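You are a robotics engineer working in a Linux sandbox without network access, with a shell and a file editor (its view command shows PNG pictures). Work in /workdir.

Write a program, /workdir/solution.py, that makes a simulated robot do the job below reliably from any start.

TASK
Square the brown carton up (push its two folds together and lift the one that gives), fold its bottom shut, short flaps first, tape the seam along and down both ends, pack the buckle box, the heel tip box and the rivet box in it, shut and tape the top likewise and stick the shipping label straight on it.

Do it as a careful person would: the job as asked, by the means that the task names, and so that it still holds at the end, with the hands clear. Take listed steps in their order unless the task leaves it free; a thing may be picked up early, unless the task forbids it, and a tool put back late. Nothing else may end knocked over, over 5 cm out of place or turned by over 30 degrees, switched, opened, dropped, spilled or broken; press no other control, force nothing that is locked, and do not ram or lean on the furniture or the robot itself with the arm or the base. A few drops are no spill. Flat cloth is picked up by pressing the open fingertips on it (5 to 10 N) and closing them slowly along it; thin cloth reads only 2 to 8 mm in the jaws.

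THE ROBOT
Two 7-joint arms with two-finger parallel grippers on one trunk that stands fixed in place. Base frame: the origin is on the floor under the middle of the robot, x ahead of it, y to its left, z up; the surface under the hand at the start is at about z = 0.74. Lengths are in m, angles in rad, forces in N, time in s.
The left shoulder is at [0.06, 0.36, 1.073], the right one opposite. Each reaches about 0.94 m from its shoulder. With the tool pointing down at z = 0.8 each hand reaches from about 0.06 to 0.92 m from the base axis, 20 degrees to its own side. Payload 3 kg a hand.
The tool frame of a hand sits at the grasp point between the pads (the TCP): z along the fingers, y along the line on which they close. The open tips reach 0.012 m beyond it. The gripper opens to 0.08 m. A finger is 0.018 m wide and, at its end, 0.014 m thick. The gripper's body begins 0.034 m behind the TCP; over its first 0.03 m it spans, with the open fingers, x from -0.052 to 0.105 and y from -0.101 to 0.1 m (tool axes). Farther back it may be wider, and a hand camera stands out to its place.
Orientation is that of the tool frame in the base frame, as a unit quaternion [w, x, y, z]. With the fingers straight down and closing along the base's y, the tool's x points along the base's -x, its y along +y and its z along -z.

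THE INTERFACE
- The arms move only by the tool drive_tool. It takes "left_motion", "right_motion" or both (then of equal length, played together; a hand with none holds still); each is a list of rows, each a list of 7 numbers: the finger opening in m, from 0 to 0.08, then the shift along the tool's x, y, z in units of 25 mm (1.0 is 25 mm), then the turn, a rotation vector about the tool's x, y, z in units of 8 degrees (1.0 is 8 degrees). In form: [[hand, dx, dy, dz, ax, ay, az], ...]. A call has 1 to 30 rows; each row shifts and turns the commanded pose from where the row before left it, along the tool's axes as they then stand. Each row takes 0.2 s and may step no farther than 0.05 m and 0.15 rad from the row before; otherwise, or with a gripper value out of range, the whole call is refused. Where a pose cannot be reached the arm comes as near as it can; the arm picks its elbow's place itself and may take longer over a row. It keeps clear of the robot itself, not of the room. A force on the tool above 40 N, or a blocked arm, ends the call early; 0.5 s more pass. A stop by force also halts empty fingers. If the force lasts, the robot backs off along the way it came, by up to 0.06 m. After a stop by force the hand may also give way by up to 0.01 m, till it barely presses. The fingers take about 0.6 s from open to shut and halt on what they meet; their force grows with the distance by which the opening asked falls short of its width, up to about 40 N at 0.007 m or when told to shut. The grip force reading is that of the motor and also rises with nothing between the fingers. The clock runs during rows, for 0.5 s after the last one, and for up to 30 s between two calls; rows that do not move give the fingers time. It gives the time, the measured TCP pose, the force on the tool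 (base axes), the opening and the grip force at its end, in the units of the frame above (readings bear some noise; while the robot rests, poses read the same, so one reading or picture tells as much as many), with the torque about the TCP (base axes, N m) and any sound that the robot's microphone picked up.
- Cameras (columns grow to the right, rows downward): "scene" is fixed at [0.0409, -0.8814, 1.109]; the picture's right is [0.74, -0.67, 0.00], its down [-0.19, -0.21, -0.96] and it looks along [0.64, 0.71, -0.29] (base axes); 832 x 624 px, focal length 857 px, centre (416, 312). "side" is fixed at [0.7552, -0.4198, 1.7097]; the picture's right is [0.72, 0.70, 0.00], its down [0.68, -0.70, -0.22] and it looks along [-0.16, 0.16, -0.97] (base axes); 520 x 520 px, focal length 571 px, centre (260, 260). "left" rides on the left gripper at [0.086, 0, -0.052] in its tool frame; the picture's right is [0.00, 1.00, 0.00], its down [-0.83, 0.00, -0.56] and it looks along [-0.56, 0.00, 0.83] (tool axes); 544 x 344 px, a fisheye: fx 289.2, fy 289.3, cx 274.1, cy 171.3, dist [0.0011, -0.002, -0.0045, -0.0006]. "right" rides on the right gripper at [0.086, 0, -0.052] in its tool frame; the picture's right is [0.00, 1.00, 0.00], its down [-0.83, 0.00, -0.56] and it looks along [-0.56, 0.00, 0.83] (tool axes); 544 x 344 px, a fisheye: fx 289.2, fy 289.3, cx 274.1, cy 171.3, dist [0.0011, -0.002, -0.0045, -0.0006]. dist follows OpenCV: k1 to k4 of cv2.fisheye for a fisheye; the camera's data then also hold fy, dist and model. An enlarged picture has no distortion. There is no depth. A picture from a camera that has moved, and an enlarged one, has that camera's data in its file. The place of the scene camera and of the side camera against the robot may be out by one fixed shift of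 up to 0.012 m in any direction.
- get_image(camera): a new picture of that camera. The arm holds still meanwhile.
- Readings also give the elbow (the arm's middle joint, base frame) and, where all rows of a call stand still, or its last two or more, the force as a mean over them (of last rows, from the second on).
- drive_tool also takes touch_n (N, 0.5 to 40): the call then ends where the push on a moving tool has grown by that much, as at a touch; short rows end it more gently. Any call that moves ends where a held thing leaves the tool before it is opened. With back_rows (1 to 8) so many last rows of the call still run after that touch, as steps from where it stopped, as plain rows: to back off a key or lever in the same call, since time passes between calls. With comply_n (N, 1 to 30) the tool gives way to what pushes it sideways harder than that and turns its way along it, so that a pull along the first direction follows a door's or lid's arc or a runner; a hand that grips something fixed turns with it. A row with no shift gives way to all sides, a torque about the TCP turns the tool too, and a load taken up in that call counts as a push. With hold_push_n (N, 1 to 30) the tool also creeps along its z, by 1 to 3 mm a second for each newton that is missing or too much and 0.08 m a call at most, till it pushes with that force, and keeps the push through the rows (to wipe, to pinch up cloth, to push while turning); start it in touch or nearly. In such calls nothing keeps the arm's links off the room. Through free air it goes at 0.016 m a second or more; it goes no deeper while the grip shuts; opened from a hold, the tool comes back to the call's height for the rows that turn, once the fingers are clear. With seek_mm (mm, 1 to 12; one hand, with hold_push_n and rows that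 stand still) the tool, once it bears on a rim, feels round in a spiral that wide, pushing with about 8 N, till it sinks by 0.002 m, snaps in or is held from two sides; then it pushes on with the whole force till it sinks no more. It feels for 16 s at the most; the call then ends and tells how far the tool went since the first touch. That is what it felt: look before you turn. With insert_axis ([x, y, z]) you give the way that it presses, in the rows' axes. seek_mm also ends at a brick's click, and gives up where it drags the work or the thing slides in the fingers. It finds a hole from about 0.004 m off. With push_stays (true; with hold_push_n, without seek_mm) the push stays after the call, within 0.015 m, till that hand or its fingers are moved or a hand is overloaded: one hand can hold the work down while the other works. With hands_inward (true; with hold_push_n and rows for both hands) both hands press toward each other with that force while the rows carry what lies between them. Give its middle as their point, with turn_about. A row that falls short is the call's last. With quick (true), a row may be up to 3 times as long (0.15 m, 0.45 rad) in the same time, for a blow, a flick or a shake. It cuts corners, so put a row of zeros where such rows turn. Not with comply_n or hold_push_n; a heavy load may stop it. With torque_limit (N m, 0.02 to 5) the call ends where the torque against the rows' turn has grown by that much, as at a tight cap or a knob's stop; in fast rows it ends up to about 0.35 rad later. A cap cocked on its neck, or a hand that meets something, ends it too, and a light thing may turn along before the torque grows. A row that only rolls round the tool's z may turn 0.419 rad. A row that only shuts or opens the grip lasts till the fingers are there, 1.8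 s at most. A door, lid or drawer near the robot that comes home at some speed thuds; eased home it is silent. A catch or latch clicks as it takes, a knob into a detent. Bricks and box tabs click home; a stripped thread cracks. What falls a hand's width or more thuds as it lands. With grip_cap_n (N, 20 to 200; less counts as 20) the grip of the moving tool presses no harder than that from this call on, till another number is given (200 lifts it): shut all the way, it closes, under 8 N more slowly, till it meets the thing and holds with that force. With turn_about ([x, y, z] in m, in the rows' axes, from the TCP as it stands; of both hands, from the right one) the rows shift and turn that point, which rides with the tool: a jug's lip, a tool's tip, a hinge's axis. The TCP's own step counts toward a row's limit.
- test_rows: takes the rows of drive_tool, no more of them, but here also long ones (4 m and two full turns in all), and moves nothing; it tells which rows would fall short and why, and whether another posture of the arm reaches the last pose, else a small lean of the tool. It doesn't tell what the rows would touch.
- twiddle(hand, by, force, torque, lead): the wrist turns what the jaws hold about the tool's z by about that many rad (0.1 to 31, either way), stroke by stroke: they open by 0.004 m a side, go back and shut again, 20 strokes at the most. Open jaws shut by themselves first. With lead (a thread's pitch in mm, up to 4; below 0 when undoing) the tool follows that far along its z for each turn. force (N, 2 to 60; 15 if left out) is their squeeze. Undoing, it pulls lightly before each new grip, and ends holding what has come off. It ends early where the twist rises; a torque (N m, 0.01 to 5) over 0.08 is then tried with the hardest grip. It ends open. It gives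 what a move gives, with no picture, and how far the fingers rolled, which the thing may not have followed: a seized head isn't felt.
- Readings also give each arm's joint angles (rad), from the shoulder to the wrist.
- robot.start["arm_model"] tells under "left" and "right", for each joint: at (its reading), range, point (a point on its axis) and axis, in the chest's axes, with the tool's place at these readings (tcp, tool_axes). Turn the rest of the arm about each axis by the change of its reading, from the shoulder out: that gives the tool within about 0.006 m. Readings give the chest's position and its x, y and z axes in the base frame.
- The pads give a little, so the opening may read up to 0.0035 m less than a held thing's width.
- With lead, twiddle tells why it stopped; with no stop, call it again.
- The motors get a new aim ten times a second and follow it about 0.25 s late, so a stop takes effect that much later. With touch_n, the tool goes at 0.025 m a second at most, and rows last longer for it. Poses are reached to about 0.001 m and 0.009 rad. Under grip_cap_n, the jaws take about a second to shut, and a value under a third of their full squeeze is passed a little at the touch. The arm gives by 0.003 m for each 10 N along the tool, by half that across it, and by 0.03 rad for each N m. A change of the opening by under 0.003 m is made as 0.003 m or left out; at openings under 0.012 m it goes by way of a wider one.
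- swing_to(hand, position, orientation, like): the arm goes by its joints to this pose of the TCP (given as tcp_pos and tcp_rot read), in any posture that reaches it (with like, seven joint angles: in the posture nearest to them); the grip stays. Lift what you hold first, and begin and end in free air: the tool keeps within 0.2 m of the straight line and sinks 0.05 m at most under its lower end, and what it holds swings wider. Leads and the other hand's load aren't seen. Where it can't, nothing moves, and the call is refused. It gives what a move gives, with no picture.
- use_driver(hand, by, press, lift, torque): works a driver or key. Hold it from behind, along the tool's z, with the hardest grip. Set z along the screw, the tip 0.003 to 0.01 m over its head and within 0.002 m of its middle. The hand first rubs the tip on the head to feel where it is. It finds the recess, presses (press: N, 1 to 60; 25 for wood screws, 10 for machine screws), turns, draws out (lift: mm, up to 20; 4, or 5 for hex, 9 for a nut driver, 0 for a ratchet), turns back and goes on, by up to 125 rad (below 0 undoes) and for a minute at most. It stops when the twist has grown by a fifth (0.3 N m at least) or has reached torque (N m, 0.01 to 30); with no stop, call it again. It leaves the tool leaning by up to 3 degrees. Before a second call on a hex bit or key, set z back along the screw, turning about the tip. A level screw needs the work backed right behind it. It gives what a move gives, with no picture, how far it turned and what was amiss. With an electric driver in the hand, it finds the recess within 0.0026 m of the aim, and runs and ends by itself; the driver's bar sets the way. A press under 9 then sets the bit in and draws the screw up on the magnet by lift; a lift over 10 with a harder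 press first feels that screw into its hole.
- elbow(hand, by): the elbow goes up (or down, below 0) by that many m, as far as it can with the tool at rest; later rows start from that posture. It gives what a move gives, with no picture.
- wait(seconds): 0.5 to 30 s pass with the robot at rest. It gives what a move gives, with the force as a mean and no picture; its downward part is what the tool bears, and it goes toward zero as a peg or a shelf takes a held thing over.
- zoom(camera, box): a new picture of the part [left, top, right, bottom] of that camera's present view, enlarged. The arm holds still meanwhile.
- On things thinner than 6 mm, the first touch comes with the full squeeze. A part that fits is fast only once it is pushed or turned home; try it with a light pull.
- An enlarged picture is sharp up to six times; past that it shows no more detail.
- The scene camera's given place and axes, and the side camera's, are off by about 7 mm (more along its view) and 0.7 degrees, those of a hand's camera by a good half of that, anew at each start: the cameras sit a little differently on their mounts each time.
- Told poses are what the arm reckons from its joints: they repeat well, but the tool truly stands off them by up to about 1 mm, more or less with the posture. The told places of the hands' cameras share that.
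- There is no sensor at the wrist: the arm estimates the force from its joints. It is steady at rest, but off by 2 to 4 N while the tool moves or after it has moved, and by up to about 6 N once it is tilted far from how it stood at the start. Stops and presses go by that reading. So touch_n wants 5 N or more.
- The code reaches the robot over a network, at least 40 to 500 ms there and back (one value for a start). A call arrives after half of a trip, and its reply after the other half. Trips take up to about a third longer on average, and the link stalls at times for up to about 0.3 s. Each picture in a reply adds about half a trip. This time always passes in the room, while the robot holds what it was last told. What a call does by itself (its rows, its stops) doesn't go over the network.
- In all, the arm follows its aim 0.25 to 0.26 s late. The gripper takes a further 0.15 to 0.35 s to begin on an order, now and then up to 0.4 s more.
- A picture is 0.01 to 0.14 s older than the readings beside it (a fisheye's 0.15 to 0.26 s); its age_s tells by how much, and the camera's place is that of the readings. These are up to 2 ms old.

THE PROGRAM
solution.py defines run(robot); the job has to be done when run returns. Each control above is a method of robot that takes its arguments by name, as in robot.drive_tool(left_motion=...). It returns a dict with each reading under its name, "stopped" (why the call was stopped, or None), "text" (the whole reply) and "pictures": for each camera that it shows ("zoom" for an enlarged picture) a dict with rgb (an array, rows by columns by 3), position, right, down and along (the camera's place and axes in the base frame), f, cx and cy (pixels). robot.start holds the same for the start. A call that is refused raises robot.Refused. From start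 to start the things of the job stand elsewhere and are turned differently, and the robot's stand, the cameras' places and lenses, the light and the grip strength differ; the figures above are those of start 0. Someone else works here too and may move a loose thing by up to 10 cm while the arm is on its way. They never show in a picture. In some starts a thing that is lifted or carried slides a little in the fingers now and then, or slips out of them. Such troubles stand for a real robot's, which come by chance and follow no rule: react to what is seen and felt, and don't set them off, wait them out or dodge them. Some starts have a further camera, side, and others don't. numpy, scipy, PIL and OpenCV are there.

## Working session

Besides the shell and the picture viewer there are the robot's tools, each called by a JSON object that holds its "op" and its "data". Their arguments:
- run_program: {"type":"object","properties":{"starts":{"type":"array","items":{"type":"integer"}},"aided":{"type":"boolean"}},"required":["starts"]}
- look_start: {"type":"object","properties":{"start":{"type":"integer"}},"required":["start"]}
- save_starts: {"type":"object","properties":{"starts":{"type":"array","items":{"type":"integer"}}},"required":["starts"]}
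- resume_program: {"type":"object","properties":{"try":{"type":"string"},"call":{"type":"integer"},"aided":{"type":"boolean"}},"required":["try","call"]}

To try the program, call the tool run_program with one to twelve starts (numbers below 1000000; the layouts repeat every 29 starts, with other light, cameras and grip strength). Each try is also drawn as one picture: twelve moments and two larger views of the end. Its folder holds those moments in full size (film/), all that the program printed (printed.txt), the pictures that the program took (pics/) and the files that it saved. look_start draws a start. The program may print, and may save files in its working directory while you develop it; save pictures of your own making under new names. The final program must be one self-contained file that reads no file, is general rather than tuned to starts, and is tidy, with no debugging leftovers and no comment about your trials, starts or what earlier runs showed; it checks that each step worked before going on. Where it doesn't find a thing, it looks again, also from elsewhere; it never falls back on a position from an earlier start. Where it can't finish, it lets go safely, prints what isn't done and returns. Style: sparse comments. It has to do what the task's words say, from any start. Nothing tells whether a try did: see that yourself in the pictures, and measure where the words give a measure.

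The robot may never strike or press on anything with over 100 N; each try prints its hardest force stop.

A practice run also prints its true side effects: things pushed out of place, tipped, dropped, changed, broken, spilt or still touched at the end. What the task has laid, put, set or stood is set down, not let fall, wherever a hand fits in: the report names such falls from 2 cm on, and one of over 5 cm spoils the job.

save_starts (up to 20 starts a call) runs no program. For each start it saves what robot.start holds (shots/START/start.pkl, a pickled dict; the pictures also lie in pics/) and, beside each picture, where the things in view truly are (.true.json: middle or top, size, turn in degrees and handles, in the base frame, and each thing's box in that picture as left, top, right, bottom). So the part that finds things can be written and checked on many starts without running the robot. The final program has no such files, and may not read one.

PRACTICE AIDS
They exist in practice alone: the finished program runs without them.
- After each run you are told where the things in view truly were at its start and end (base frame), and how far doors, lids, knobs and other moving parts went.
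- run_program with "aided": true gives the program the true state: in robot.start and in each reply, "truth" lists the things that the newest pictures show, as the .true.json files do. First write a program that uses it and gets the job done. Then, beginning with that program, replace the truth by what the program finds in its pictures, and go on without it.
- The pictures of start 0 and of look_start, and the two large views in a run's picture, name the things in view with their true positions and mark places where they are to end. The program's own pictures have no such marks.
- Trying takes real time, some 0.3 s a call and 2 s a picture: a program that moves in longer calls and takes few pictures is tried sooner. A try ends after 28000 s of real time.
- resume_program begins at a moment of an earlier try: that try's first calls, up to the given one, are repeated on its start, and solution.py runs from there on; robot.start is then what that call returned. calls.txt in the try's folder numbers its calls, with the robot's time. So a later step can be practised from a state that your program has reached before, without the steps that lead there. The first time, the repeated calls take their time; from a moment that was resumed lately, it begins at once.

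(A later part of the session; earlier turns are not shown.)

```bash
cd /workdir && cat tools/t.sh tools/s.sh tools/inhand.py tools/x.sh; X='rise:\|pick:' W=190 tools/t.sh 057_start4 4; X='rise:\|pick:' W=190 tools/t.sh 057_start21 4
```

```text
#!/bin/bash
# t.sh run [from stage] : trace without the fits
R=$(ls -d /workdir/runs/$1* | head -1)
awk -v k="${2:-0}" '/^== /{on=($2>=k)} on' $R/trace.txt | grep -v "${X:-zzzz}" | sed 's/ drive//; s/(0\./(./g; s/ 0\./ ./g; s/-0\./-./g; s/-0\([ ,)]\)/0\1/g' | cut -c1-${W:-170}
#!/bin/bash
# s.sh run... : short summary of dev runs
cd /workdir/runs
for n in "$@"; do for d in ${n}_*; do
echo "$d: $(grep '^== ' $d/trace.txt | awk '{printf "%s@%s ", $2, $NF}')"
awk '/^[0-9]/{n=$1} /^PRINT|SHORT/{print "  " n ": " $0} /STOP|SOUND/{s=$0; sub(/.*(STOP|SOUND)/,"",s); print "  " $1 " " $3 ":" s}' $d/trace.txt | cut -c1-${W:-230}
done; done
# inhand.py run name hand : pose of a thing in the tool frame while held
import sys,pickle,glob,numpy as np
from scipy.spatial.transform import Rotation as Ro
name,hand=sys.argv[2],sys.argv[3]
for d in sorted(glob.glob('/workdir/runs/'+sys.argv[1]+'*')):
    out=[];last=None
    for n,w,T,H in pickle.load(open(d+'/things.pkl','rb')):
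        k=[k for k in T if name in k]
        if not k or hand not in H: continue
        c,y,t=T[k[0]]; p,q,wd=H[hand]; R=Ro.from_quat([*q[1:],q[0]]).as_matrix(); v=R.T@(np.subtract(c,p))*1000
        if np.linalg.norm(v)<90 and wd<0.056:
            if last is None or np.linalg.norm(v-last)>2.5: out.append(f"{n}{w[:4]}({v[0]:.0f},{v[1]:.0f},{v[2]:.0f})"); last=v
        else: last=None
    print(d.split('/')[-1],' '.join(out))
#!/bin/bash
# x.sh file : src + an ad hoc run()
cd /workdir; cat src/*.py $1 > solution.py; python3 -m py_compile solution.py
== 4 tape_shut after call 115
116 236s find_carton:1110 L(.502 -.135 1.119) F(0 0 0) w79.8 R(.502 -.402 1.119) F(-2 0 2) w80.0 C(.550 -.343 .864) y1 t90 w90 B:87,86,45,38 T:0,,1,1
   fit fit_carton (.5501 -.2667) (.4 89.7 45.9 86.5 38.6 69.8) m0.90
119 239s hold_shut:1208 L(.490 -.268 1.079) F(-1 1 2) w79.8 R(.471 -.582 1.082) F(-1 0 1) w80.0 C(.550 -.343 .864) y1 t90 w90 B:87,86,45,38 T:0,,1,1
120 243s hold_shut:1209 L(.490 -.268 .927) F(-1 -2 11) w33.4 C(.551 -.348 .864) y1 t90 w90 B:90,90,89,89 T:0,,1,0
121 246s find:782 L(.490 -.268 .926) F(0 0 10) w33.6 R(.449 -.580 1.002) F(-2 0 0) w80.0 C(.551 -.348 .864) y1 t90 w90 B:90,90,90,90 T:0,,1,0
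   fit find (.5211 -.5974) (-10.7) m0.87
   fit pick (.5230 -.5975) (-10.7) m0.94
131 264s tape_seam:1238 L(.490 -.268 .926) F(0 1 10) w33.6 R(.723 -.266 1.052) F(-2 2 -4) w22.1 T0.69 C(.551 -.347 .864) y1 t90 w90 B:90,90,90,90 T:0,,,1
132 266s roll_onto_wall:1224 L(.490 -.268 .926) F(-1 1 11) w33.6 R(.706 -.265 1.052) F(2 2 -5) w22.1 T0.24 C(.551 -.348 .864) y1 t90 w90 B:90,90,90,90 T:0,,,1 SOUND heard: rip
133 267s roll_onto_wall:1224 L(.490 -.268 .926) F(-2 0 11) w33.6 R(.702 -.265 1.053) F(3 2 -6) w22.1 T-.10 C(.550 -.348 .864) y1 t90 w90 B:90,90,90,90 T:0,,,1
134 268s roll_onto_wall:1224 L(.490 -.268 .926) F(-3 1 11) w33.6 R(.701 -.265 1.053) F(4 2 -5) w22.3 T-.10 C(.550 -.348 .864) y1 t90 w90 B:90,90,90,90 T:0,,,1
135 268s roll_onto_wall:1224 L(.490 -.268 .926) F(-2 0 10) w33.6 R(.699 -.265 1.052) F(3 2 -5) w22.3 T-.03 C(.550 -.348 .864) y1 t90 w90 B:90,90,90,90 T:0,,,1
136 269s roll_onto_wall:1224 L(.490 -.268 .926) F(-3 1 11) w33.6 R(.698 -.265 1.053) F(4 2 -4) w22.5 T-.05 C(.550 -.348 .864) y1 t90 w90 B:90,90,90,90 T:0,,,1
137 270s roll_onto_wall:1224 L(.490 -.268 .926) F(-3 0 11) w33.6 R(.696 -.265 1.053) F(4 3 -4) w22.7 T-.09 C(.550 -.348 .864) y1 t90 w90 B:90,90,90,90 T:0,,,1
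138 271s roll_onto_wall:1224 L(.490 -.268 .926) F(-3 0 11) w33.6 R(.694 -.265 1.052) F(4 3 -3) w22.9 T-.23 C(.550 -.348 .864) y1 t90 w90 B:90,90,90,90 T:0,,,1
139 275s tape_seam:1242 L(.490 -.268 .926) F(-2 0 10) w33.6 R(.686 -.265 1.106) F(-2 1 2) w22.1 T0.92 C(.550 -.348 .864) y1 t90 w90 B:90,90,90,90 T:0,,,1 SOUND heard: rip, rip
140 277s tape_seam:1247 L(.490 -.268 .926) F(-2 0 10) w33.8 R(.654 -.264 1.101) F(1 1 8) w22.1 T1.20 C(.550 -.348 .864) y1 t90 w90 B:90,90,90,90 T:0,,,1 SOUND heard: rip
141 279s tape_seam:1248 L(.488 -.067 1.001) F(0 -1 0) w34.0 R(.654 -.265 1.101) F(0 -1 7) w22.1 T1.48 C(.550 -.347 .864) y1 t90 w90 B:90,90,90,90 T:0,,,1
142 286s tape_seam:1249 R(.505 -.266 1.113) F(0 2 6) w22.1 T0.66 C(.550 -.347 .864) y1 t90 w90 B:90,90,90,90 T:0,,,1 SOUND heard: rip, rip, rip, rip
143 292s tape_seam:1249 R(.363 -.267 1.082) F(-2 1 7) w22.1 T-.22 C(.550 -.347 .864) y1 t90 w90 B:90,90,90,90 T:0,,,1 SOUND heard: rip, rip, rip
144 294s tape_seam:1249 R(.333 -.267 1.070) F(-1 2 4) w22.1 T0.01 C(.550 -.347 .864) y1 t90 w90 B:90,90,90,90 T:0,,,1 SOUND heard: rip
145 299s tape_seam:1251 L(.604 -.216 .928) F(-1 -1 5) w50.2 R(.333 -.267 1.069) F(-2 1 5) w22.1 T0.03 C(.550 -.347 .864) y1 t90 w90 B:90,90,90,90 T:,,1,1
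146 300s bear:215 L(.604 -.216 .928) F(-2 0 10) w50.2 R(.333 -.267 1.069) F(-2 1 5) w22.1 T0.01 C(.550 -.348 .864) y1 t90 w90 B:90,90,90,90 T:,,1,1
147 301s bear:215 L(.604 -.216 .928) F(-2 0 12) w50.2 R(.333 -.267 1.069) F(-2 1 5) w22.1 T-.02 C(.550 -.348 .864) y1 t90 w90 B:90,90,90,90 T:,,1,1
148 304s tape_seam:1253 L(.604 -.217 .928) F(-2 -1 12) w50.2 R(.300 -.269 1.056) F(-1 3 -3) w22.1 T1.10 C(.550 -.348 .864) y1 t90 w90 B:90,90,90,90 T:,,1,0
149 306s roll_onto_wall:1224 L(.604 -.217 .928) F(-2 -1 12) w50.2 R(.307 -.269 1.058) F(-1 2 -3) w22.1 T1.01 C(.550 -.348 .864) y1 t90 w90 B:90,90,90,90 T:,,1,0
150 306s roll_onto_wall:1224 L(.604 -.217 .928) F(-2 0 12) w50.2 R(.310 -.269 1.058) F(-2 2 -4) w22.1 T1.00 C(.550 -.348 .864) y1 t90 w90 B:90,90,90,90 T:,,1,0
151 307s roll_onto_wall:1224 L(.604 -.217 .928) F(-2 -1 12) w50.2 R(.314 -.269 1.059) F(-2 2 -4) w22.1 T1.03 C(.550 -.348 .864) y1 t90 w90 B:90,90,90,90 T:,,1,0
152 308s roll_onto_wall:1224 L(.605 -.217 .928) F(-1 -1 11) w50.2 R(.317 -.268 1.059) F(-5 3 -4) w22.1 T1.43 C(.551 -.348 .864) y1 t90 w90 B:90,90,90,90 T:,,1,0
153 309s roll_onto_wall:1224 L(.605 -.217 .928) F(0 -2 11) w50.2 R(.321 -.268 1.058) F(-7 3 -5) w22.3 T1.56 C(.551 -.348 .864) y1 t90 w90 B:90,90,90,90 T:,,1,0 SOUND heard: rip
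154 310s roll_onto_wall:1224 L(.605 -.217 .928) F(0 -2 12) w50.2 R(.324 -.268 1.059) F(-7 4 -4) w22.5 T1.62 C(.552 -.348 .864) y1 t90 w90 B:90,90,90,90 T:,,1,0
155 311s roll_onto_wall:1224 L(.605 -.217 .928) F(-1 0 12) w50.2 R(.327 -.268 1.059) F(-6 3 -5) w22.9 T1.65 C(.552 -.348 .864) y1 t90 w90 B:90,90,90,90 T:,,1,1
156 312s roll_onto_wall:1224 L(.605 -.217 .928) F(0 -2 11) w50.2 R(.328 -.268 1.059) F(-7 4 -5) w23.1 T1.60 C(.552 -.348 .864) y1 t90 w90 B:90,90,90,90 T:,,1,1
PRINT Trying again: the roller did not meet the carton
157 313s let_go:849 L(.605 -.216 .928) F(0 1 1) w69.9 R(.330 -.269 1.059) F(-4 3 -5) w23.1 T1.15 C(.556 -.348 .864) y1 t90 w90 B:90,90,90,90 T:,,1,1
159 318s let_go:852 L(.471 .079 1.081) F(0 0 1) w69.9 R(.330 -.268 1.159) F(-2 2 -4) w22.7 T0.89 C(.557 -.348 .864) y1 t90 w90 B:90,90,90,90 T:0,,, SOUND heard: snap
160 322s put_gun:816 R(.473 -.517 .792) F(-1 -1 -3) w22.1 T0.69 C(.557 -.348 .864) y1 t90 w90 B:90,90,90,90 T:0,,1,1
161 324s put_gun:817 R(.473 -.517 .773) F(-2 0 0) w22.1 T-.10 C(.557 -.348 .864) y1 t90 w90 B:90,90,90,90 T:0,,1,1
162 325s put_gun:818 R(.473 -.517 .772) F(-2 0 1) w60.1 T0.08 C(.557 -.348 .864) y1 t90 w90 B:90,90,90,90 T:0,,1,1
165 332s find_carton:1110 L(.502 -.135 1.118) F(-1 0 1) w80.0 R(.502 -.401 1.120) F(-2 -1 1) w80.0 C(.557 -.348 .864) y1 t90 w90 B:90,90,90,90 T:0,,1,1
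   fit fit_carton (.5561 -.2720) (.6 89.9 42.1 81.0 49.0 66.8) m0.77
168 336s hold_shut:1208 L(.496 -.273 1.079) F(-1 0 0) w80.0 R(.470 -.583 1.082) F(-2 -1 1) w80.0 C(.557 -.348 .864) y1 t90 w90 B:90,90,90,90 T:0,,1,1
169 339s hold_shut:1209 L(.495 -.274 .926) F(0 0 8) w34.9 C(.556 -.348 .864) y1 t90 w90 B:90,90,90,90 T:0,,1,0
170 340s bear:215 L(.495 -.274 .926) F(-2 0 12) w34.9 C(.556 -.348 .864) y1 t90 w90 B:90,90,90,90 T:0,,1,0
171 342s find:782 L(.495 -.274 .926) F(-1 -1 11) w34.9 R(.449 -.497 1.003) F(-4 -1 1) w80.0 C(.556 -.348 .864) y1 t90 w90 B:90,90,90,90 T:0,,1,0
   fit find (.5227 -.5097) (-10.9) m0.85
   fit pick (.5241 -.5101) (-10.9) m0.92
181 360s tape_seam:1238 L(.496 -.274 .926) F(-2 1 11) w34.9 R(.728 -.272 1.052) F(-1 2 -4) w22.1 T0.86 C(.557 -.348 .864) y1 t90 w90 B:90,90,90,90 T:0,,1,0
182 361s roll_onto_wall:1224 L(.496 -.274 .926) F(-2 0 11) w34.9 R(.712 -.271 1.052) F(4 2 -3) w22.1 T0.20 C(.557 -.348 .864) y1 t90 w90 B:90,90,90,90 T:0,,1,0 SOUND heard: rip
183 362s roll_onto_wall:1224 L(.496 -.274 .926) F(-2 0 11) w34.9 R(.710 -.270 1.052) F(3 2 -2) w22.1 T-.08 C(.557 -.348 .864) y1 t90 w90 B:90,90,90,90 T:0,,1,0
184 366s tape_seam:1242 L(.496 -.274 .926) F(-2 0 10) w34.9 R(.702 -.270 1.107) F(-1 3 3) w22.1 T1.12 C(.557 -.348 .864) y1 t90 w90 B:90,90,90,90 T:0,,1,0 SOUND heard: rip, rip
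185 368s tape_seam:1247 L(.496 -.274 .926) F(-2 0 10) w34.9 R(.670 -.270 1.102) F(-1 3 5) w22.1 T1.20 C(.557 -.348 .864) y1 t90 w90 B:90,90,90,90 T:0,,1,0
186 370s tape_seam:1248 L(.493 -.073 1.000) F(0 -1 1) w35.1 R(.670 -.271 1.102) F(-1 2 7) w22.1 T1.14 C(.557 -.348 .864) y1 t90 w90 B:90,90,90,90 T:0,,,0
187 377s tape_seam:1249 R(.522 -.273 1.114) F(0 2 6) w22.1 T0.69 C(.557 -.348 .864) y1 t90 w90 B:90,90,90,90 T:0,,,0 SOUND heard: snap
188 384s tape_seam:1249 R(.380 -.274 1.084) F(0 3 4) w22.1 T0.08 C(.557 -.348 .864) y1 t90 w90 B:90,90,90,90 T:0,,,0
189 386s tape_seam:1249 R(.349 -.275 1.071) F(-3 2 6) w22.1 T0.12 C(.557 -.348 .864) y1 t90 w90 B:90,90,90,90 T:0,,,0
190 390s tape_seam:1251 L(.610 -.222 .928) F(0 0 4) w50.0 R(.349 -.275 1.071) F(-2 3 6) w22.1 T0.20 C(.557 -.348 .864) y1 t90 w90 B:90,90,90,90 T:,,1,0
191 391s bear:215 L(.610 -.222 .928) F(-1 1 8) w50.0 R(.349 -.275 1.071) F(-2 3 5) w22.1 T0.21 C(.557 -.348 .864) y1 t90 w90 B:90,90,90,90 T:,,1,0
192 392s bear:215 L(.610 -.222 .928) F(-2 1 11) w50.0 R(.349 -.275 1.071) F(-2 3 5) w22.1 T0.20 C(.557 -.348 .864) y1 t90 w90 B:90,90,90,90 T:,,1,0
193 395s tape_seam:1253 L(.610 -.222 .928) F(-2 1 12) w50.0 R(.317 -.275 1.056) F(-2 1 -3) w22.1 T1.02 C(.557 -.349 .864) y1 t90 w90 B:90,90,90,90 T:,,2,-0
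194 396s roll_onto_wall:1224 L(.610 -.222 .928) F(-1 0 12) w50.0 R(.322 -.275 1.060) F(-6 0 -3) w22.1 T1.30 C(.557 -.349 .864) y1 t90 w90 B:90,90,90,90 T:,,2,-0
195 397s roll_onto_wall:1224 L(.611 -.222 .928) F(0 0 12) w50.0 R(.326 -.275 1.060) F(-7 0 -2) w22.1 T1.35 C(.558 -.349 .864) y2 t90 w90 B:90,90,90,90 T:,,1,0
196 398s roll_onto_wall:1224 L(.611 -.222 .928) F(0 0 11) w50.0 R(.330 -.275 1.060) F(-8 1 -2) w22.5 T1.56 C(.558 -.349 .864) y2 t90 w90 B:90,90,90,90 T:,,1,0
197 399s roll_onto_wall:1224 L(.611 -.222 .928) F(0 0 11) w50.0 R(.332 -.275 1.060) F(-8 1 -3) w22.7 T1.57 C(.559 -.349 .864) y2 t90 w90 B:90,90,90,90 T:,,1,0
198 400s roll_onto_wall:1224 L(.611 -.222 .928) F(0 0 11) w50.0 R(.335 -.275 1.060) F(-8 1 -3) w23.1 T1.50 C(.559 -.349 .864) y2 t90 w90 B:90,90,90,90 T:,,1,0
199 400s roll_onto_wall:1224 L(.611 -.222 .928) F(0 1 11) w50.0 R(.337 -.275 1.060) F(-8 2 -3) w23.3 T1.67 C(.559 -.349 .864) y2 t90 w90 B:90,90,90,90 T:,,1,0
200 401s roll_onto_wall:1224 L(.611 -.222 .928) F(1 0 11) w50.0 R(.339 -.275 1.060) F(-8 1 -4) w23.5 T1.52 C(.559 -.349 .864) y2 t90 w90 B:90,90,90,90 T:,,1,0
201 402s roll_onto_wall:1224 L(.611 -.222 .928) F(0 0 11) w50.0 R(.341 -.275 1.060) F(-8 1 -3) w23.7 T1.58 C(.559 -.349 .864) y2 t90 w90 B:90,90,90,90 T:,,1,1
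PRINT Trying again: the roller did not meet the carton
202 404s let_go:849 L(.612 -.222 .928) F(0 1 2) w69.9 R(.343 -.275 1.060) F(-4 1 -4) w23.7 T1.09 C(.565 -.349 .864) y2 t90 w90 B:90,90,90,90 T:,,1,1
204 407s let_go:852 L(.470 .079 1.081) F(0 -1 2) w69.9 R(.343 -.276 1.160) F(-1 3 -4) w22.7 T0.89 C(.566 -.349 .864) y2 t90 w90 B:90,90,90,90 T:0,,,
205 412s put_gun:816 R(.471 -.517 .792) F(-1 -1 -2) w22.1 T0.50 C(.566 -.349 .864) y2 t90 w90 B:90,90,90,90 T:0,,1,1
206 413s put_gun:817 R(.472 -.517 .773) F(-1 -1 0) w22.1 T0.46 C(.566 -.349 .864) y2 t90 w90 B:90,90,90,90 T:0,,1,1
207 415s put_gun:818 R(.472 -.517 .771) F(-1 -1 2) w60.1 T0.47 C(.566 -.349 .864) y2 t90 w90 B:90,90,90,90 T:0,,1,1
210 421s find_carton:1110 L(.507 -.141 1.119) F(0 0 1) w79.8 R(.508 -.407 1.119) F(-2 -1 1) w80.0 C(.566 -.349 .864) y2 t90 w90 B:90,90,90,90 T:0,,1,1
   fit fit_carton (.5640 -.2731) (2.0 89.7 49.7 82.4 49.8 82.5) m0.83
213 424s hold_shut:1208 L(.503 -.275 1.080) F(0 -1 0) w79.8 R(.469 -.583 1.082) F(0 -1 3) w80.0 C(.566 -.349 .864) y2 t90 w90 B:90,90,90,90 T:0,,1,1
214 428s hold_shut:1209 L(.504 -.276 .926) F(-2 0 7) w34.2 C(.567 -.349 .864) y2 t90 w90 B:90,90,90,90 T:0,,1,0
215 429s bear:215 L(.504 -.276 .926) F(-3 1 10) w34.2 C(.567 -.350 .864) y2 t90 w90 B:90,90,90,90 T:0,,1,0
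216 430s bear:215 L(.504 -.276 .926) F(-1 1 11) w34.2 C(.567 -.350 .864) y2 t90 w90 B:90,90,90,90 T:0,,2,0
217 432s find:782 L(.504 -.276 .926) F(-2 1 12) w34.2 R(.449 -.497 1.004) F(-1 -2 1) w80.0 C(.567 -.350 .864) y2 t90 w90 B:90,90,90,90 T:0,,2,0
   fit find (.5237 -.5108) (-11.0) m0.84
   fit pick (.5255 -.5110) (-11.0) m0.94
227 449s tape_seam:1238 L(.504 -.276 .926) F(0 0 11) w34.2 R(.735 -.269 1.051) F(-2 1 -4) w22.1 T0.53 C(.567 -.350 .864) y2 t90 w90 B:90,90,90,90 T:0,,2,-0
228 451s roll_onto_wall:1224 L(.504 -.276 .926) F(-1 0 12) w34.2 R(.719 -.269 1.053) F(3 2 -3) w22.1 T0.07 C(.567 -.350 .864) y2 t90 w90 B:90,90,90,90 T:0,,2,-0
229 452s roll_onto_wall:1224 L(.503 -.276 .926) F(-1 0 12) w34.2 R(.716 -.268 1.053) F(4 3 -2) w22.3 T0.06 C(.567 -.350 .864) y3 t90 w90 B:90,90,90,90 T:0,,2,-0
230 452s roll_onto_wall:1224 L(.503 -.276 .926) F(-1 0 12) w34.2 R(.712 -.268 1.053) F(4 2 -2) w22.5 T-.18 C(.567 -.350 .864) y3 t90 w90 B:90,90,90,90 T:0,,2,-0
231 453s roll_onto_wall:1224 L(.503 -.276 .926) F(-2 0 12) w34.2 R(.710 -.268 1.053) F(4 2 -3) w22.7 T-.09 C(.566 -.350 .864) y3 t90 w90 B:90,90,90,90 T:0,,2,-0
232 454s roll_onto_wall:1224 L(.503 -.276 .926) F(-1 0 12) w34.2 R(.707 -.269 1.054) F(4 2 -2) w23.1 T-.31 C(.566 -.350 .864) y3 t90 w90 B:90,90,90,90 T:0,,2,-0
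233 455s roll_onto_wall:1224 L(.503 -.276 .926) F(-2 0 12) w34.2 R(.706 -.269 1.053) F(4 2 -2) w23.1 T-.20 C(.566 -.350 .864) y3 t90 w90 B:90,90,90,90 T:0,,2,-0
234 456s roll_onto_wall:1224 L(.503 -.276 .926) F(-2 0 12) w34.2 R(.704 -.269 1.053) F(4 2 -2) w23.3 T-.21 C(.566 -.350 .864) y3 t90 w90 B:90,90,90,90 T:0,,2,-0
235 457s roll_onto_wall:1224 L(.503 -.276 .926) F(-2 0 12) w34.2 R(.703 -.269 1.054) F(4 2 -1) w23.3 T-.17 C(.566 -.350 .864) y3 t90 w90 B:90,90,90,90 T:0,,2,-0
PRINT Trying again: the roller did not meet the carton
236 459s let_go:849 L(.503 -.277 .926) F(0 0 2) w54.4 C(.536 -.342 .864) y12 t90 w90 B:90,90,90,90 T:0,,1,
238 462s let_go:852 L(.470 .080 1.082) F(-1 0 1) w54.4 R(.702 -.269 1.151) F(-1 1 -2) w22.1 T0.85 C(.536 -.342 .864) y12 t90 w90 B:90,90,90,90 T:,,,
239 468s put_gun:816 R(.473 -.517 .792) F(-2 -1 -1) w22.1 T0.25 C(.536 -.342 .864) y12 t90 w90 B:90,90,90,90 T:0,,1,1
240 469s put_gun:817 R(.473 -.517 .773) F(-4 0 6) w22.1 T0.15 C(.536 -.342 .864) y12 t90 w90 B:90,90,90,90 T:0,,1,1
241 471s put_gun:818 R(.472 -.517 .774) F(-3 0 2) w60.1 T0.22 C(.536 -.342 .864) y12 t90 w90 B:90,90,90,90 T:0,,1,1
244 477s find_carton:1110 L(.515 -.142 1.119) F(-1 1 1) w80.0 R(.516 -.408 1.119) F(-2 -2 2) w80.0 C(.536 -.342 .864) y12 t90 w90 B:90,90,90,90 T:,,1,1
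< truncated lines 129-153 >
...0 T-.99 C(.559 -.343 .864) y1 t90 w90 B:90,90,90,90 T:,,,1 SOUND heard: rip, rip, rip
150 333s tape_seam:1249 R(.348 -.262 1.067) F(5 0 8) w22.3 T-.99 C(.559 -.343 .864) y1 t90 w90 B:90,90,90,90 T:,,,1 SOUND heard: rip
151 337s tape_seam:1251 L(.614 -.211 .928) F(-2 1 5) w49.9 R(.347 -.262 1.067) F(3 0 9) w22.3 T-.99 C(.559 -.343 .864) y1 t90 w90 B:90,90,90,90 T:,0,,1
152 338s bear:215 L(.614 -.211 .928) F(-2 2 9) w49.9 R(.347 -.262 1.067) F(3 0 9) w22.3 T-1.01 C(.559 -.343 .864) y1 t90 w90 B:90,90,90,90 T:,0,,1
153 339s bear:215 L(.614 -.211 .928) F(-3 2 11) w49.9 R(.347 -.262 1.067) F(3 0 9) w22.3 T-1.00 C(.559 -.343 .864) y1 t90 w90 B:90,90,90,90 T:,0,,1
154 342s tape_seam:1253 L(.614 -.211 .928) F(-2 1 11) w49.9 R(.315 -.262 1.054) F(2 0 1) w22.0 T-.02 C(.559 -.344 .864) y1 t90 w90 B:90,90,90,90 T:,0,,0
155 343s roll_onto_wall:1224 L(.614 -.211 .928) F(-2 1 10) w49.9 R(.322 -.263 1.057) F(2 0 1) w22.0 T-.22 C(.559 -.344 .864) y1 t90 w90 B:90,90,90,90 T:,0,,0
156 344s roll_onto_wall:1224 L(.614 -.211 .928) F(-2 0 11) w49.9 R(.325 -.262 1.057) F(0 0 1) w22.0 T0.21 C(.559 -.344 .864) y1 t90 w90 B:90,90,90,90 T:,0,,0
157 345s roll_onto_wall:1224 L(.614 -.211 .928) F(-1 0 10) w49.9 R(.329 -.262 1.056) F(-1 -1 2) w22.3 T0.61 C(.560 -.344 .864) y1 t90 w90 B:90,90,90,90 T:,0,,1 SOUND heard: rip
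158 346s roll_onto_wall:1224 L(.614 -.211 .928) F(-1 1 10) w49.9 R(.330 -.261 1.056) F(-1 0 2) w22.3 T0.51 C(.560 -.344 .864) y1 t90 w90 B:90,90,90,90 T:,0,,1
159 346s roll_onto_wall:1224 L(.614 -.211 .928) F(-1 0 10) w49.9 R(.332 -.261 1.057) F(-2 0 2) w22.6 T0.57 C(.561 -.344 .864) y1 t90 w90 B:90,90,90,90 T:,0,,1
160 347s roll_onto_wall:1224 L(.615 -.211 .928) F(0 0 10) w49.9 R(.334 -.261 1.057) F(-2 0 1) w22.9 T0.66 C(.561 -.344 .864) y1 t90 w90 B:90,90,90,90 T:,0,,1
161 348s roll_onto_wall:1224 L(.615 -.211 .928) F(0 1 10) w49.9 R(.335 -.262 1.057) F(-1 -1 1) w22.9 T0.49 C(.561 -.344 .864) y1 t90 w90 B:90,90,90,90 T:,0,,1
162 349s roll_onto_wall:1224 L(.615 -.211 .928) F(0 0 10) w49.9 R(.338 -.262 1.056) F(-1 0 1) w23.2 T0.65 C(.561 -.344 .864) y1 t90 w90 B:90,90,90,90 T:,0,,1
PRINT Trying again: the roller did not meet the carton
163 351s let_go:849 L(.615 -.211 .928) F(0 1 2) w69.6 C(.565 -.344 .864) y1 t90 w90 B:90,90,90,90 T:,0,,1
165 355s let_go:852 L(.471 .079 1.081) F(-1 0 0) w69.9 R(.339 -.262 1.157) F(1 0 1) w23.2 T-.05 C(.566 -.344 .864) y1 t90 w90 B:90,90,90,90 T:0,,,1 SOUND heard: snap
166 361s put_gun:816 R(.600 -.747 .791) F(-1 0 -4) w22.0 T0.20 C(.566 -.344 .864) y1 t90 w90 B:90,90,90,90 T:,,1,1
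167 363s put_gun:817 R(.600 -.748 .773) F(-1 1 0) w22.0 T-.30 C(.566 -.344 .864) y1 t90 w90 B:90,90,90,90 T:,,1,1
168 364s put_gun:818 R(.599 -.748 .772) F(0 0 1) w60.0 T-.16 C(.566 -.344 .864) y1 t90 w90 B:90,90,90,90 T:,,1,1
171 371s find_carton:1110 L(.512 -.129 1.118) F(0 0 0) w79.8 R(.511 -.392 1.120) F(0 0 0) w80.0 C(.566 -.344 .864) y1 t90 w90 B:90,90,90,90 T:0,,1,1
   fit fit_carton (.5650 -.2676) (.8 89.6 83.0 83.0 83.7 83.9) m0.97
174 374s is_taped:1274 L(.385 -.155 1.129) F(1 1 -1) w79.8 R(.751 -.392 1.144) F(-1 1 1) w80.0 C(.566 -.344 .864) y1 t90 w90 B:90,90,90,90 T:0,0,,1
   is_taped -> False
177 378s hold_shut:1208 L(.505 -.269 1.079) F(-1 0 0) w79.8 R(.471 -.579 1.083) F(-1 0 0) w80.0 C(.566 -.344 .864) y1 t90 w90 B:90,90,90,90 T:0,,1,1
178 382s hold_shut:1209 L(.505 -.270 .926) F(-2 1 8) w33.6 C(.566 -.345 .864) y1 t90 w90 B:90,90,90,90 T:0,,2,0
179 382s bear:215 L(.505 -.270 .926) F(0 -1 9) w33.6 C(.566 -.345 .864) y1 t90 w90 B:90,90,90,90 T:0,,2,0
180 383s bear:215 L(.505 -.270 .926) F(-3 1 11) w33.6 C(.566 -.345 .864) y1 t90 w90 B:90,90,90,90 T:0,,2,0
181 387s find:782 L(.505 -.270 .926) F(-1 0 11) w33.6 R(.576 -.714 1.003) F(0 0 1) w80.0 C(.566 -.345 .864) y1 t90 w90 B:90,90,90,90 T:0,,2,0
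   fit find (.6466 -.7376) (-6.3) m0.67
   fit pick (.6479 -.7371) (-6.2) m0.95
191 405s tape_seam:1238 L(.505 -.270 .926) F(0 0 10) w33.6 R(.737 -.264 1.078) F(3 0 3) w22.0 T-.10 C(.566 -.345 .864) y1 t90 w90 B:90,90,90,90 T:0,,2,0
192 406s tape_seam:1238 L(.505 -.270 .926) F(-1 0 11) w33.6 R(.737 -.264 1.053) F(2 0 0) w22.0 T-.24 C(.566 -.345 .864) y1 t90 w90 B:90,90,90,90 T:0,,2,0
193 408s roll_onto_wall:1224 L(.505 -.270 .926) F(-1 0 10) w33.6 R(.720 -.265 1.053) F(6 0 1) w22.0 T-.74 C(.566 -.345 .864) y1 t90 w90 B:90,90,90,90 T:0,,2,0 SOUND heard: rip
194 408s roll_onto_wall:1224 L(.505 -.270 .926) F(-1 0 10) w33.6 R(.717 -.266 1.053) F(8 1 1) w22.3 T-1.06 C(.566 -.345 .864) y1 t90 w90 B:90,90,90,90 T:0,,2,0
195 409s roll_onto_wall:1224 L(.505 -.270 .926) F(-1 0 11) w33.6 R(.716 -.266 1.053) F(9 0 2) w22.3 T-1.07 C(.566 -.345 .864) y1 t90 w90 B:90,90,90,90 T:0,,2,0
196 410s roll_onto_wall:1224 L(.505 -.270 .926) F(-1 0 10) w33.6 R(.714 -.266 1.053) F(7 0 0) w22.3 T-1.07 C(.566 -.345 .864) y1 t90 w90 B:90,90,90,90 T:0,,2,0
197 411s roll_onto_wall:1224 L(.505 -.270 .926) F(-1 0 11) w33.6 R(.713 -.266 1.053) F(8 1 1) w22.3 T-1.01 C(.566 -.345 .864) y1 t90 w90 B:90,90,90,90 T:0,,2,0
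198 412s roll_onto_wall:1224 L(.505 -.270 .926) F(-1 0 11) w33.6 R(.711 -.266 1.054) F(8 1 2) w22.6 T-1.03 C(.566 -.345 .864) y1 t90 w90 B:90,90,90,90 T:0,,2,0
199 413s roll_onto_wall:1224 L(.505 -.270 .926) F(-1 0 11) w33.6 R(.710 -.266 1.053) F(9 0 2) w22.6 T-1.13 C(.566 -.345 .864) y1 t90 w90 B:90,90,90,90 T:0,,2,0
200 416s tape_seam:1242 L(.505 -.270 .926) F(0 0 10) w33.6 R(.703 -.266 1.106) F(2 1 5) w22.0 T-.05 C(.566 -.345 .864) y1 t90 w90 B:90,90,90,90 T:0,,2,0 SOUND heard: rip, rip
201 418s tape_seam:1247 L(.505 -.270 .926) F(0 0 10) w33.6 R(.670 -.267 1.101) F(5 0 10) w22.0 T0.37 C(.566 -.345 .864) y1 t90 w90 B:90,90,90,90 T:0,,2,0 SOUND heard: rip
202 421s tape_seam:1248 L(.502 -.069 .999) F(-1 -2 -1) w33.9 R(.671 -.267 1.101) F(4 1 11) w22.0 T0.33 C(.566 -.345 .864) y1 t90 w90 B:90,90,90,90 T:,,,0
203 427s tape_seam:1249 R(.522 -.269 1.113) F(4 -1 11) w22.0 T-.47 C(.566 -.344 .864) y1 t90 w90 B:90,90,90,90 T:,,,1 SOUND heard: rip, rip, rip, rip
204 434s tape_seam:1249 R(.380 -.272 1.082) F(3 -1 10) w22.0 T-1.09 C(.566 -.344 .864) y1 t90 w90 B:90,90,90,90 T:,,,1 SOUND heard: rip, rip, rip
205 436s tape_seam:1249 R(.350 -.272 1.069) F(3 0 9) w22.3 T-.97 C(.566 -.344 .864) y1 t90 w90 B:90,90,90,90 T:,,,1 SOUND heard: rip
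206 441s tape_seam:1251 L(.619 -.218 .928) F(-1 -1 4) w49.3 R(.349 -.272 1.069) F(2 0 9) w22.3 T-.96 C(.566 -.344 .864) y1 t90 w90 B:90,90,90,90 T:,0,,1
207 442s bear:215 L(.619 -.218 .928) F(-2 0 8) w49.3 R(.349 -.272 1.069) F(2 0 9) w22.3 T-.96 C(.566 -.344 .864) y1 t90 w90 B:90,90,90,90 T:,0,,1
208 442s bear:215 L(.619 -.218 .928) F(-2 0 11) w49.3 R(.349 -.272 1.069) F(3 0 8) w22.3 T-.96 C(.566 -.344 .864) y1 t90 w90 B:90,90,90,90 T:,0,,1
209 445s tape_seam:1253 L(.619 -.218 .928) F(-3 0 12) w49.3 R(.317 -.273 1.056) F(3 0 2) w22.0 T0.05 C(.566 -.344 .864) y1 t90 w90 B:90,90,90,90 T:,0,,1
210 446s roll_onto_wall:1224 L(.619 -.218 .928) F(-2 0 11) w49.3 R(.323 -.272 1.059) F(1 1 0) w22.0 T0.01 C(.566 -.344 .864) y1 t90 w90 B:90,90,90,90 T:,0,,0
211 447s roll_onto_wall:1224 L(.619 -.218 .928) F(-2 0 11) w49.3 R(.327 -.272 1.060) F(3 1 1) w22.0 T-.01 C(.566 -.344 .864) y1 t90 w90 B:90,90,90,90 T:,0,,0
212 448s roll_onto_wall:1224 L(.620 -.218 .928) F(-2 -1 11) w49.3 R(.331 -.272 1.059) F(0 0 0) w22.0 T0.28 C(.566 -.344 .864) y1 t90 w90 B:90,90,90,90 T:,0,,1
213 449s roll_onto_wall:1224 L(.620 -.218 .928) F(-1 0 11) w49.3 R(.334 -.272 1.059) F(-1 0 1) w22.0 T0.55 C(.567 -.345 .864) y1 t90 w90 B:90,90,90,90 T:,0,,1
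214 450s roll_onto_wall:1224 L(.620 -.218 .928) F(0 0 11) w49.3 R(.336 -.272 1.058) F(-2 1 1) w22.3 T0.62 C(.567 -.345 .864) y1 t90 w90 B:90,90,90,90 T:,0,,1 SOUND heard: rip
215 451s roll_onto_wall:1224 L(.620 -.218 .928) F(0 0 11) w49.3 R(.339 -.272 1.059) F(-3 1 2) w22.6 T0.46 C(.567 -.345 .864) y1 t90 w90 B:90,90,90,90 T:,0,,1
216 452s roll_onto_wall:1224 L(.620 -.218 .928) F(-1 0 11) w49.3 R(.342 -.272 1.059) F(-3 0 0) w23.2 T0.62 C(.567 -.345 .864) y1 t90 w90 B:90,90,90,90 T:,0,,1
217 452s roll_onto_wall:1224 L(.620 -.218 .928) F(-1 0 12) w49.3 R(.344 -.272 1.059) F(-2 -1 1) w23.5 T0.69 C(.567 -.345 .864) y2 t90 w90 B:90,90,90,90 T:,0,,1
PRINT Trying again: the roller did not meet the carton
218 455s let_go:849 L(.620 -.218 .928) F(-1 0 0) w68.7 C(.572 -.345 .864) y2 t90 w90 B:90,90,90,90 T:,0,,1
220 458s let_go:852 L(.471 .080 1.081) F(0 0 1) w68.7 R(.346 -.272 1.159) F(3 0 0) w23.2 T-.04 C(.573 -.345 .864) y2 t90 w90 B:90,90,90,90 T:0,,,1 SOUND heard: snap
221 465s put_gun:816 R(.599 -.748 .792) F(-1 2 -4) w22.0 T0.24 C(.573 -.345 .864) y2 t90 w90 B:90,90,90,90 T:,,1,1
222 466s put_gun:817 R(.599 -.748 .773) F(-1 2 -1) w22.0 T-.36 C(.573 -.345 .864) y2 t90 w90 B:90,90,90,90 T:,,1,1
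223 468s put_gun:818 R(.599 -.748 .772) F(0 0 0) w60.0 T-.11 C(.573 -.345 .864) y2 t90 w90 B:90,90,90,90 T:,,1,1
226 473s find_carton:1110 L(.518 -.136 1.119) F(0 0 -1) w79.8 R(.516 -.399 1.121) F(-1 0 0) w80.0 C(.573 -.345 .864) y2 t90 w90 B:90,90,90,90 T:0,,1,1
   fit fit_carton (.5713 -.2684) (1.3 89.7 83.3 83.5 83.7 84.2) m0.93
229 476s is_taped:1274 L(.390 -.158 1.128) F(1 0 0) w79.8 R(.757 -.392 1.145) F(-1 1 1) w80.0 C(.573 -.345 .864) y2 t90 w90 B:90,90,90,90 T:0,0,,1
   is_taped -> False
232 481s hold_shut:1208 L(.511 -.270 1.079) F(-1 0 0) w79.8 R(.471 -.579 1.083) F(0 0 0) w80.0 C(.573 -.345 .864) y2 t90 w90 B:90,90,90,90 T:0,,1,1
233 484s hold_shut:1209 L(.511 -.271 .926) F(0 0 9) w33.3 C(.573 -.346 .864) y2 t90 w90 B:90,90,90,90 T:0,,2,0
234 485s bear:215 L(.511 -.271 .926) F(-1 0 10) w33.3 C(.573 -.346 .864) y2 t90 w90 B:90,90,90,90 T:0,,2,0
235 486s bear:215 L(.511 -.271 .926) F(-1 0 12) w33.3 C(.573 -.346 .864) y2 t90 w90 B:90,90,90,90 T:0,,2,0
236 489s find:782 L(.511 -.271 .926) F(-2 0 12) w33.3 R(.576 -.713 1.003) F(-1 1 0) w80.0 C(.573 -.346 .864) y2 t90 w90 B:90,90,90,90 T:0,,2,0
   fit find (.6478 -.7373) (-6.0) m0.70
   fit pick (.6484 -.7367) (-6.0) m0.95
246 508s tape_seam:1238 L(.511 -.271 .926) F(-1 0 12) w33.3 R(.743 -.263 1.078) F(2 1 1) w22.0 T-.21 C(.573 -.346 .864) y2 t90 w90 B:90,90,90,90 T:0,,2,-0
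247 509s tape_seam:1238 L(.511 -.271 .926) F(-2 1 12) w33.3 R(.743 -.264 1.053) F(2 0 0) w22.0 T-.21 C(.573 -.346 .864) y2 t90 w90 B:90,90,90,90 T:0,,2,-0
248 511s roll_onto_wall:1224 L(.511 -.271 .926) F(-2 1 12) w33.3 R(.726 -.264 1.052) F(7 1 -1) w22.0 T-.86 C(.573 -.346 .864) y2 t90 w90 B:90,90,90,90 T:0,,2,0 SOUND heard: rip
249 512s roll_onto_wall:1224 L(.511 -.271 .926) F(-2 1 12) w33.3 R(.724 -.264 1.052) F(7 1 0) w22.0 T-1.00 C(.573 -.346 .864) y2 t90 w90 B:90,90,90,90 T:0,,2,-0
250 513s roll_onto_wall:1224 L(.511 -.271 .926) F(-2 1 12) w33.3 R(.723 -.265 1.052) F(8 1 0) w22.3 T-.96 C(.573 -.346 .864) y2 t90 w90 B:90,90,90,90 T:0,,2,-0
251 513s roll_onto_wall:1224 L(.511 -.271 .926) F(-2 1 12) w33.3 R(.721 -.264 1.053) F(8 1 1) w22.3 T-1.13 C(.573 -.346 .864) y2 t90 w90 B:90,90,90,90 T:0,,2,-0
252 517s tape_seam:1242 L(.511 -.271 .926) F(-2 0 12) w33.3 R(.713 -.264 1.106) F(3 0 9) w22.0 T-.03 C(.573 -.346 .864) y2 t90 w90 B:90,90,90,90 T:0,,2,0 SOUND heard: rip, rip
253 519s tape_seam:1247 L(.511 -.271 .926) F(-2 0 12) w33.3 R(.681 -.265 1.102) F(4 0 10) w22.0 T0.30 C(.573 -.346 .864) y2 t90 w90 B:90,90,90,90 T:0,,2,0 SOUND heard: rip, rip
254 522s tape_seam:1248 L(.507 -.071 .999) F(-1 0 1) w33.6 R(.681 -.265 1.101) F(4 0 11) w22.0 T0.28 C(.573 -.345 .864) y2 t90 w90 B:90,90,90,90 T:,,,0
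255 529s tape_seam:1249 R(.533 -.269 1.113) F(5 0 9) w22.0 T-.53 C(.573 -.345 .864) y2 t90 w90 B:90,90,90,90 T:,,,1 SOUND heard: rip, rip, rip, rip
256 536s tape_seam:1249 R(.391 -.273 1.082) F(4 1 10) w22.0 T-1.03 C(.573 -.345 .864) y2 t90 w90 B:90,90,90,90 T:,,,1 SOUND heard: rip, rip, rip
257 538s tape_seam:1249 R(.360 -.273 1.070) F(1 0 10) w22.0 T-.99 C(.573 -.345 .864) y2 t90 w90 B:90,90,90,90 T:,,,1 SOUND heard: rip
258 542s tape_seam:1251 L(.626 -.219 .928) F(0 0 5) w49.3 R(.360 -.273 1.069) F(2 0 9) w22.0 T-1.00 C(.573 -.345 .864) y2 t90 w90 B:90,90,90,90 T:,0,,1
259 543s bear:215 L(.626 -.220 .928) F(-2 0 10) w49.3 R(.360 -.273 1.069) F(3 0 9) w22.0 T-1.02 C(.573 -.345 .864) y2 t90 w90 B:90,90,90,90 T:,0,,1
260 544s bear:215 L(.626 -.220 .928) F(-2 1 10) w49.3 R(.360 -.273 1.069) F(3 0 9) w22.0 T-1.03 C(.573 -.345 .864) y2 t90 w90 B:90,90,90,90 T:,0,,1
261 545s bear:215 L(.625 -.220 .928) F(-3 1 11) w49.3 R(.360 -.273 1.069) F(3 0 9) w22.0 T-1.02 C(.573 -.345 .864) y2 t90 w90 B:90,90,90,90 T:,0,,0
262 548s tape_seam:1253 L(.626 -.220 .928) F(-3 0 11) w49.3 R(.327 -.274 1.055) F(1 1 2) w22.0 T0.04 C(.573 -.346 .864) y2 t90 w90 B:90,90,90,90 T:,0,,-0
263 549s roll_onto_wall:1224 L(.626 -.220 .928) F(-2 0 11) w49.3 R(.334 -.274 1.060) F(2 1 1) w22.0 T-.09 C(.573 -.346 .864) y2 t90 w90 B:90,90,90,90 T:,0,,-0
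264 550s roll_onto_wall:1224 L(.626 -.220 .928) F(-2 -1 12) w49.3 R(.337 -.274 1.059) F(-1 -1 2) w22.0 T0.27 C(.573 -.346 .864) y2 t90 w90 B:90,90,90,90 T:,0,,-0
265 551s roll_onto_wall:1224 L(.627 -.220 .928) F(0 -1 11) w49.3 R(.341 -.274 1.059) F(-3 0 0) w22.3 T0.56 C(.574 -.346 .864) y2 t90 w90 B:90,90,90,90 T:,0,,0 SOUND heard: rip
266 552s roll_onto_wall:1224 L(.627 -.220 .928) F(0 -1 11) w49.3 R(.344 -.273 1.058) F(-3 0 2) w22.6 T0.49 C(.574 -.346 .864) y2 t90 w90 B:90,90,90,90 T:,0,,0
267 552s roll_onto_wall:1224 L(.627 -.220 .928) F(0 -1 11) w49.3 R(.346 -.274 1.058) F(-2 0 1) w22.9 T0.58 C(.574 -.346 .864) y2 t90 w90 B:90,90,90,90 T:,0,,0
268 553s roll_onto_wall:1224 L(.627 -.220 .928) F(0 -1 11) w49.3 R(.349 -.273 1.058) F(-3 1 2) w23.2 T0.49 C(.574 -.346 .864) y2 t90 w90 B:90,90,90,90 T:,0,,0
269 554s roll_onto_wall:1224 L(.627 -.220 .928) F(0 -1 10) w49.3 R(.352 -.273 1.059) F(-3 0 2) w23.5 T0.61 C(.575 -.346 .864) y2 t90 w90 B:90,90,90,90 T:,0,,0
270 555s roll_onto_wall:1224 L(.627 -.220 .928) F(0 -1 10) w49.3 R(.354 -.273 1.059) F(-3 0 1) w23.8 T0.67 C(.575 -.346 .864) y2 t90 w90 B:90,90,90,90 T:,0,,0
PRINT Trying again: the roller did not meet the carton
271 558s let_go:849 L(.627 -.219 .929) F(1 -1 0) w69.3 C(.579 -.345 .864) y2 t90 w90 B:90,90,90,90 T:,0,,0
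273 561s let_go:852 L(.471 .080 1.080) F(-1 0 0) w69.3 R(.356 -.274 1.159) F(2 0 0) w23.8 T0.02 C(.580 -.345 .864) y2 t90 w90 B:90,90,90,90 T:0,,,0 SOUND heard: snap
274 567s put_gun:816 R(.597 -.747 .792) F(-1 1 -4) w22.0 T0.11 C(.580 -.345 .864) y2 t90 w90 B:90,90,90,90 T:,,1,0
275 569s put_gun:817 R(.597 -.748 .772) F(-1 1 0) w22.0 T-.09 C(.580 -.345 .864) y2 t90 w90 B:90,90,90,90 T:,,1,0
276 570s put_gun:818 R(.597 -.748 .771) F(0 1 0) w60.0 T-.24 C(.580 -.345 .864) y2 t90 w90 B:90,90,90,90 T:,,1,0
279 576s find_carton:1110 L(.523 -.137 1.118) F(0 0 1) w80.0 R(.523 -.400 1.120) F(-1 1 2) w80.0 C(.580 -.345 .864) y2 t90 w90 B:90,90,90,90 T:0,,1,0
   fit fit_carton (.5782 -.2696) (1.7 89.3 82.5 83.0 83.8 83.4) m0.97
282 579s is_taped:1274 L(.395 -.161 1.128) F(-1 0 0) w80.0 R(.765 -.392 1.144) F(0 0 0) w80.0 C(.580 -.345 .864) y2 t90 w90 B:90,90,90,90 T:0,0,,0
   is_taped -> False
PRINT FAILED 4 tape_shut: Trouble('the tape would not stick') at tape_shut:1294
== end after call 284
```

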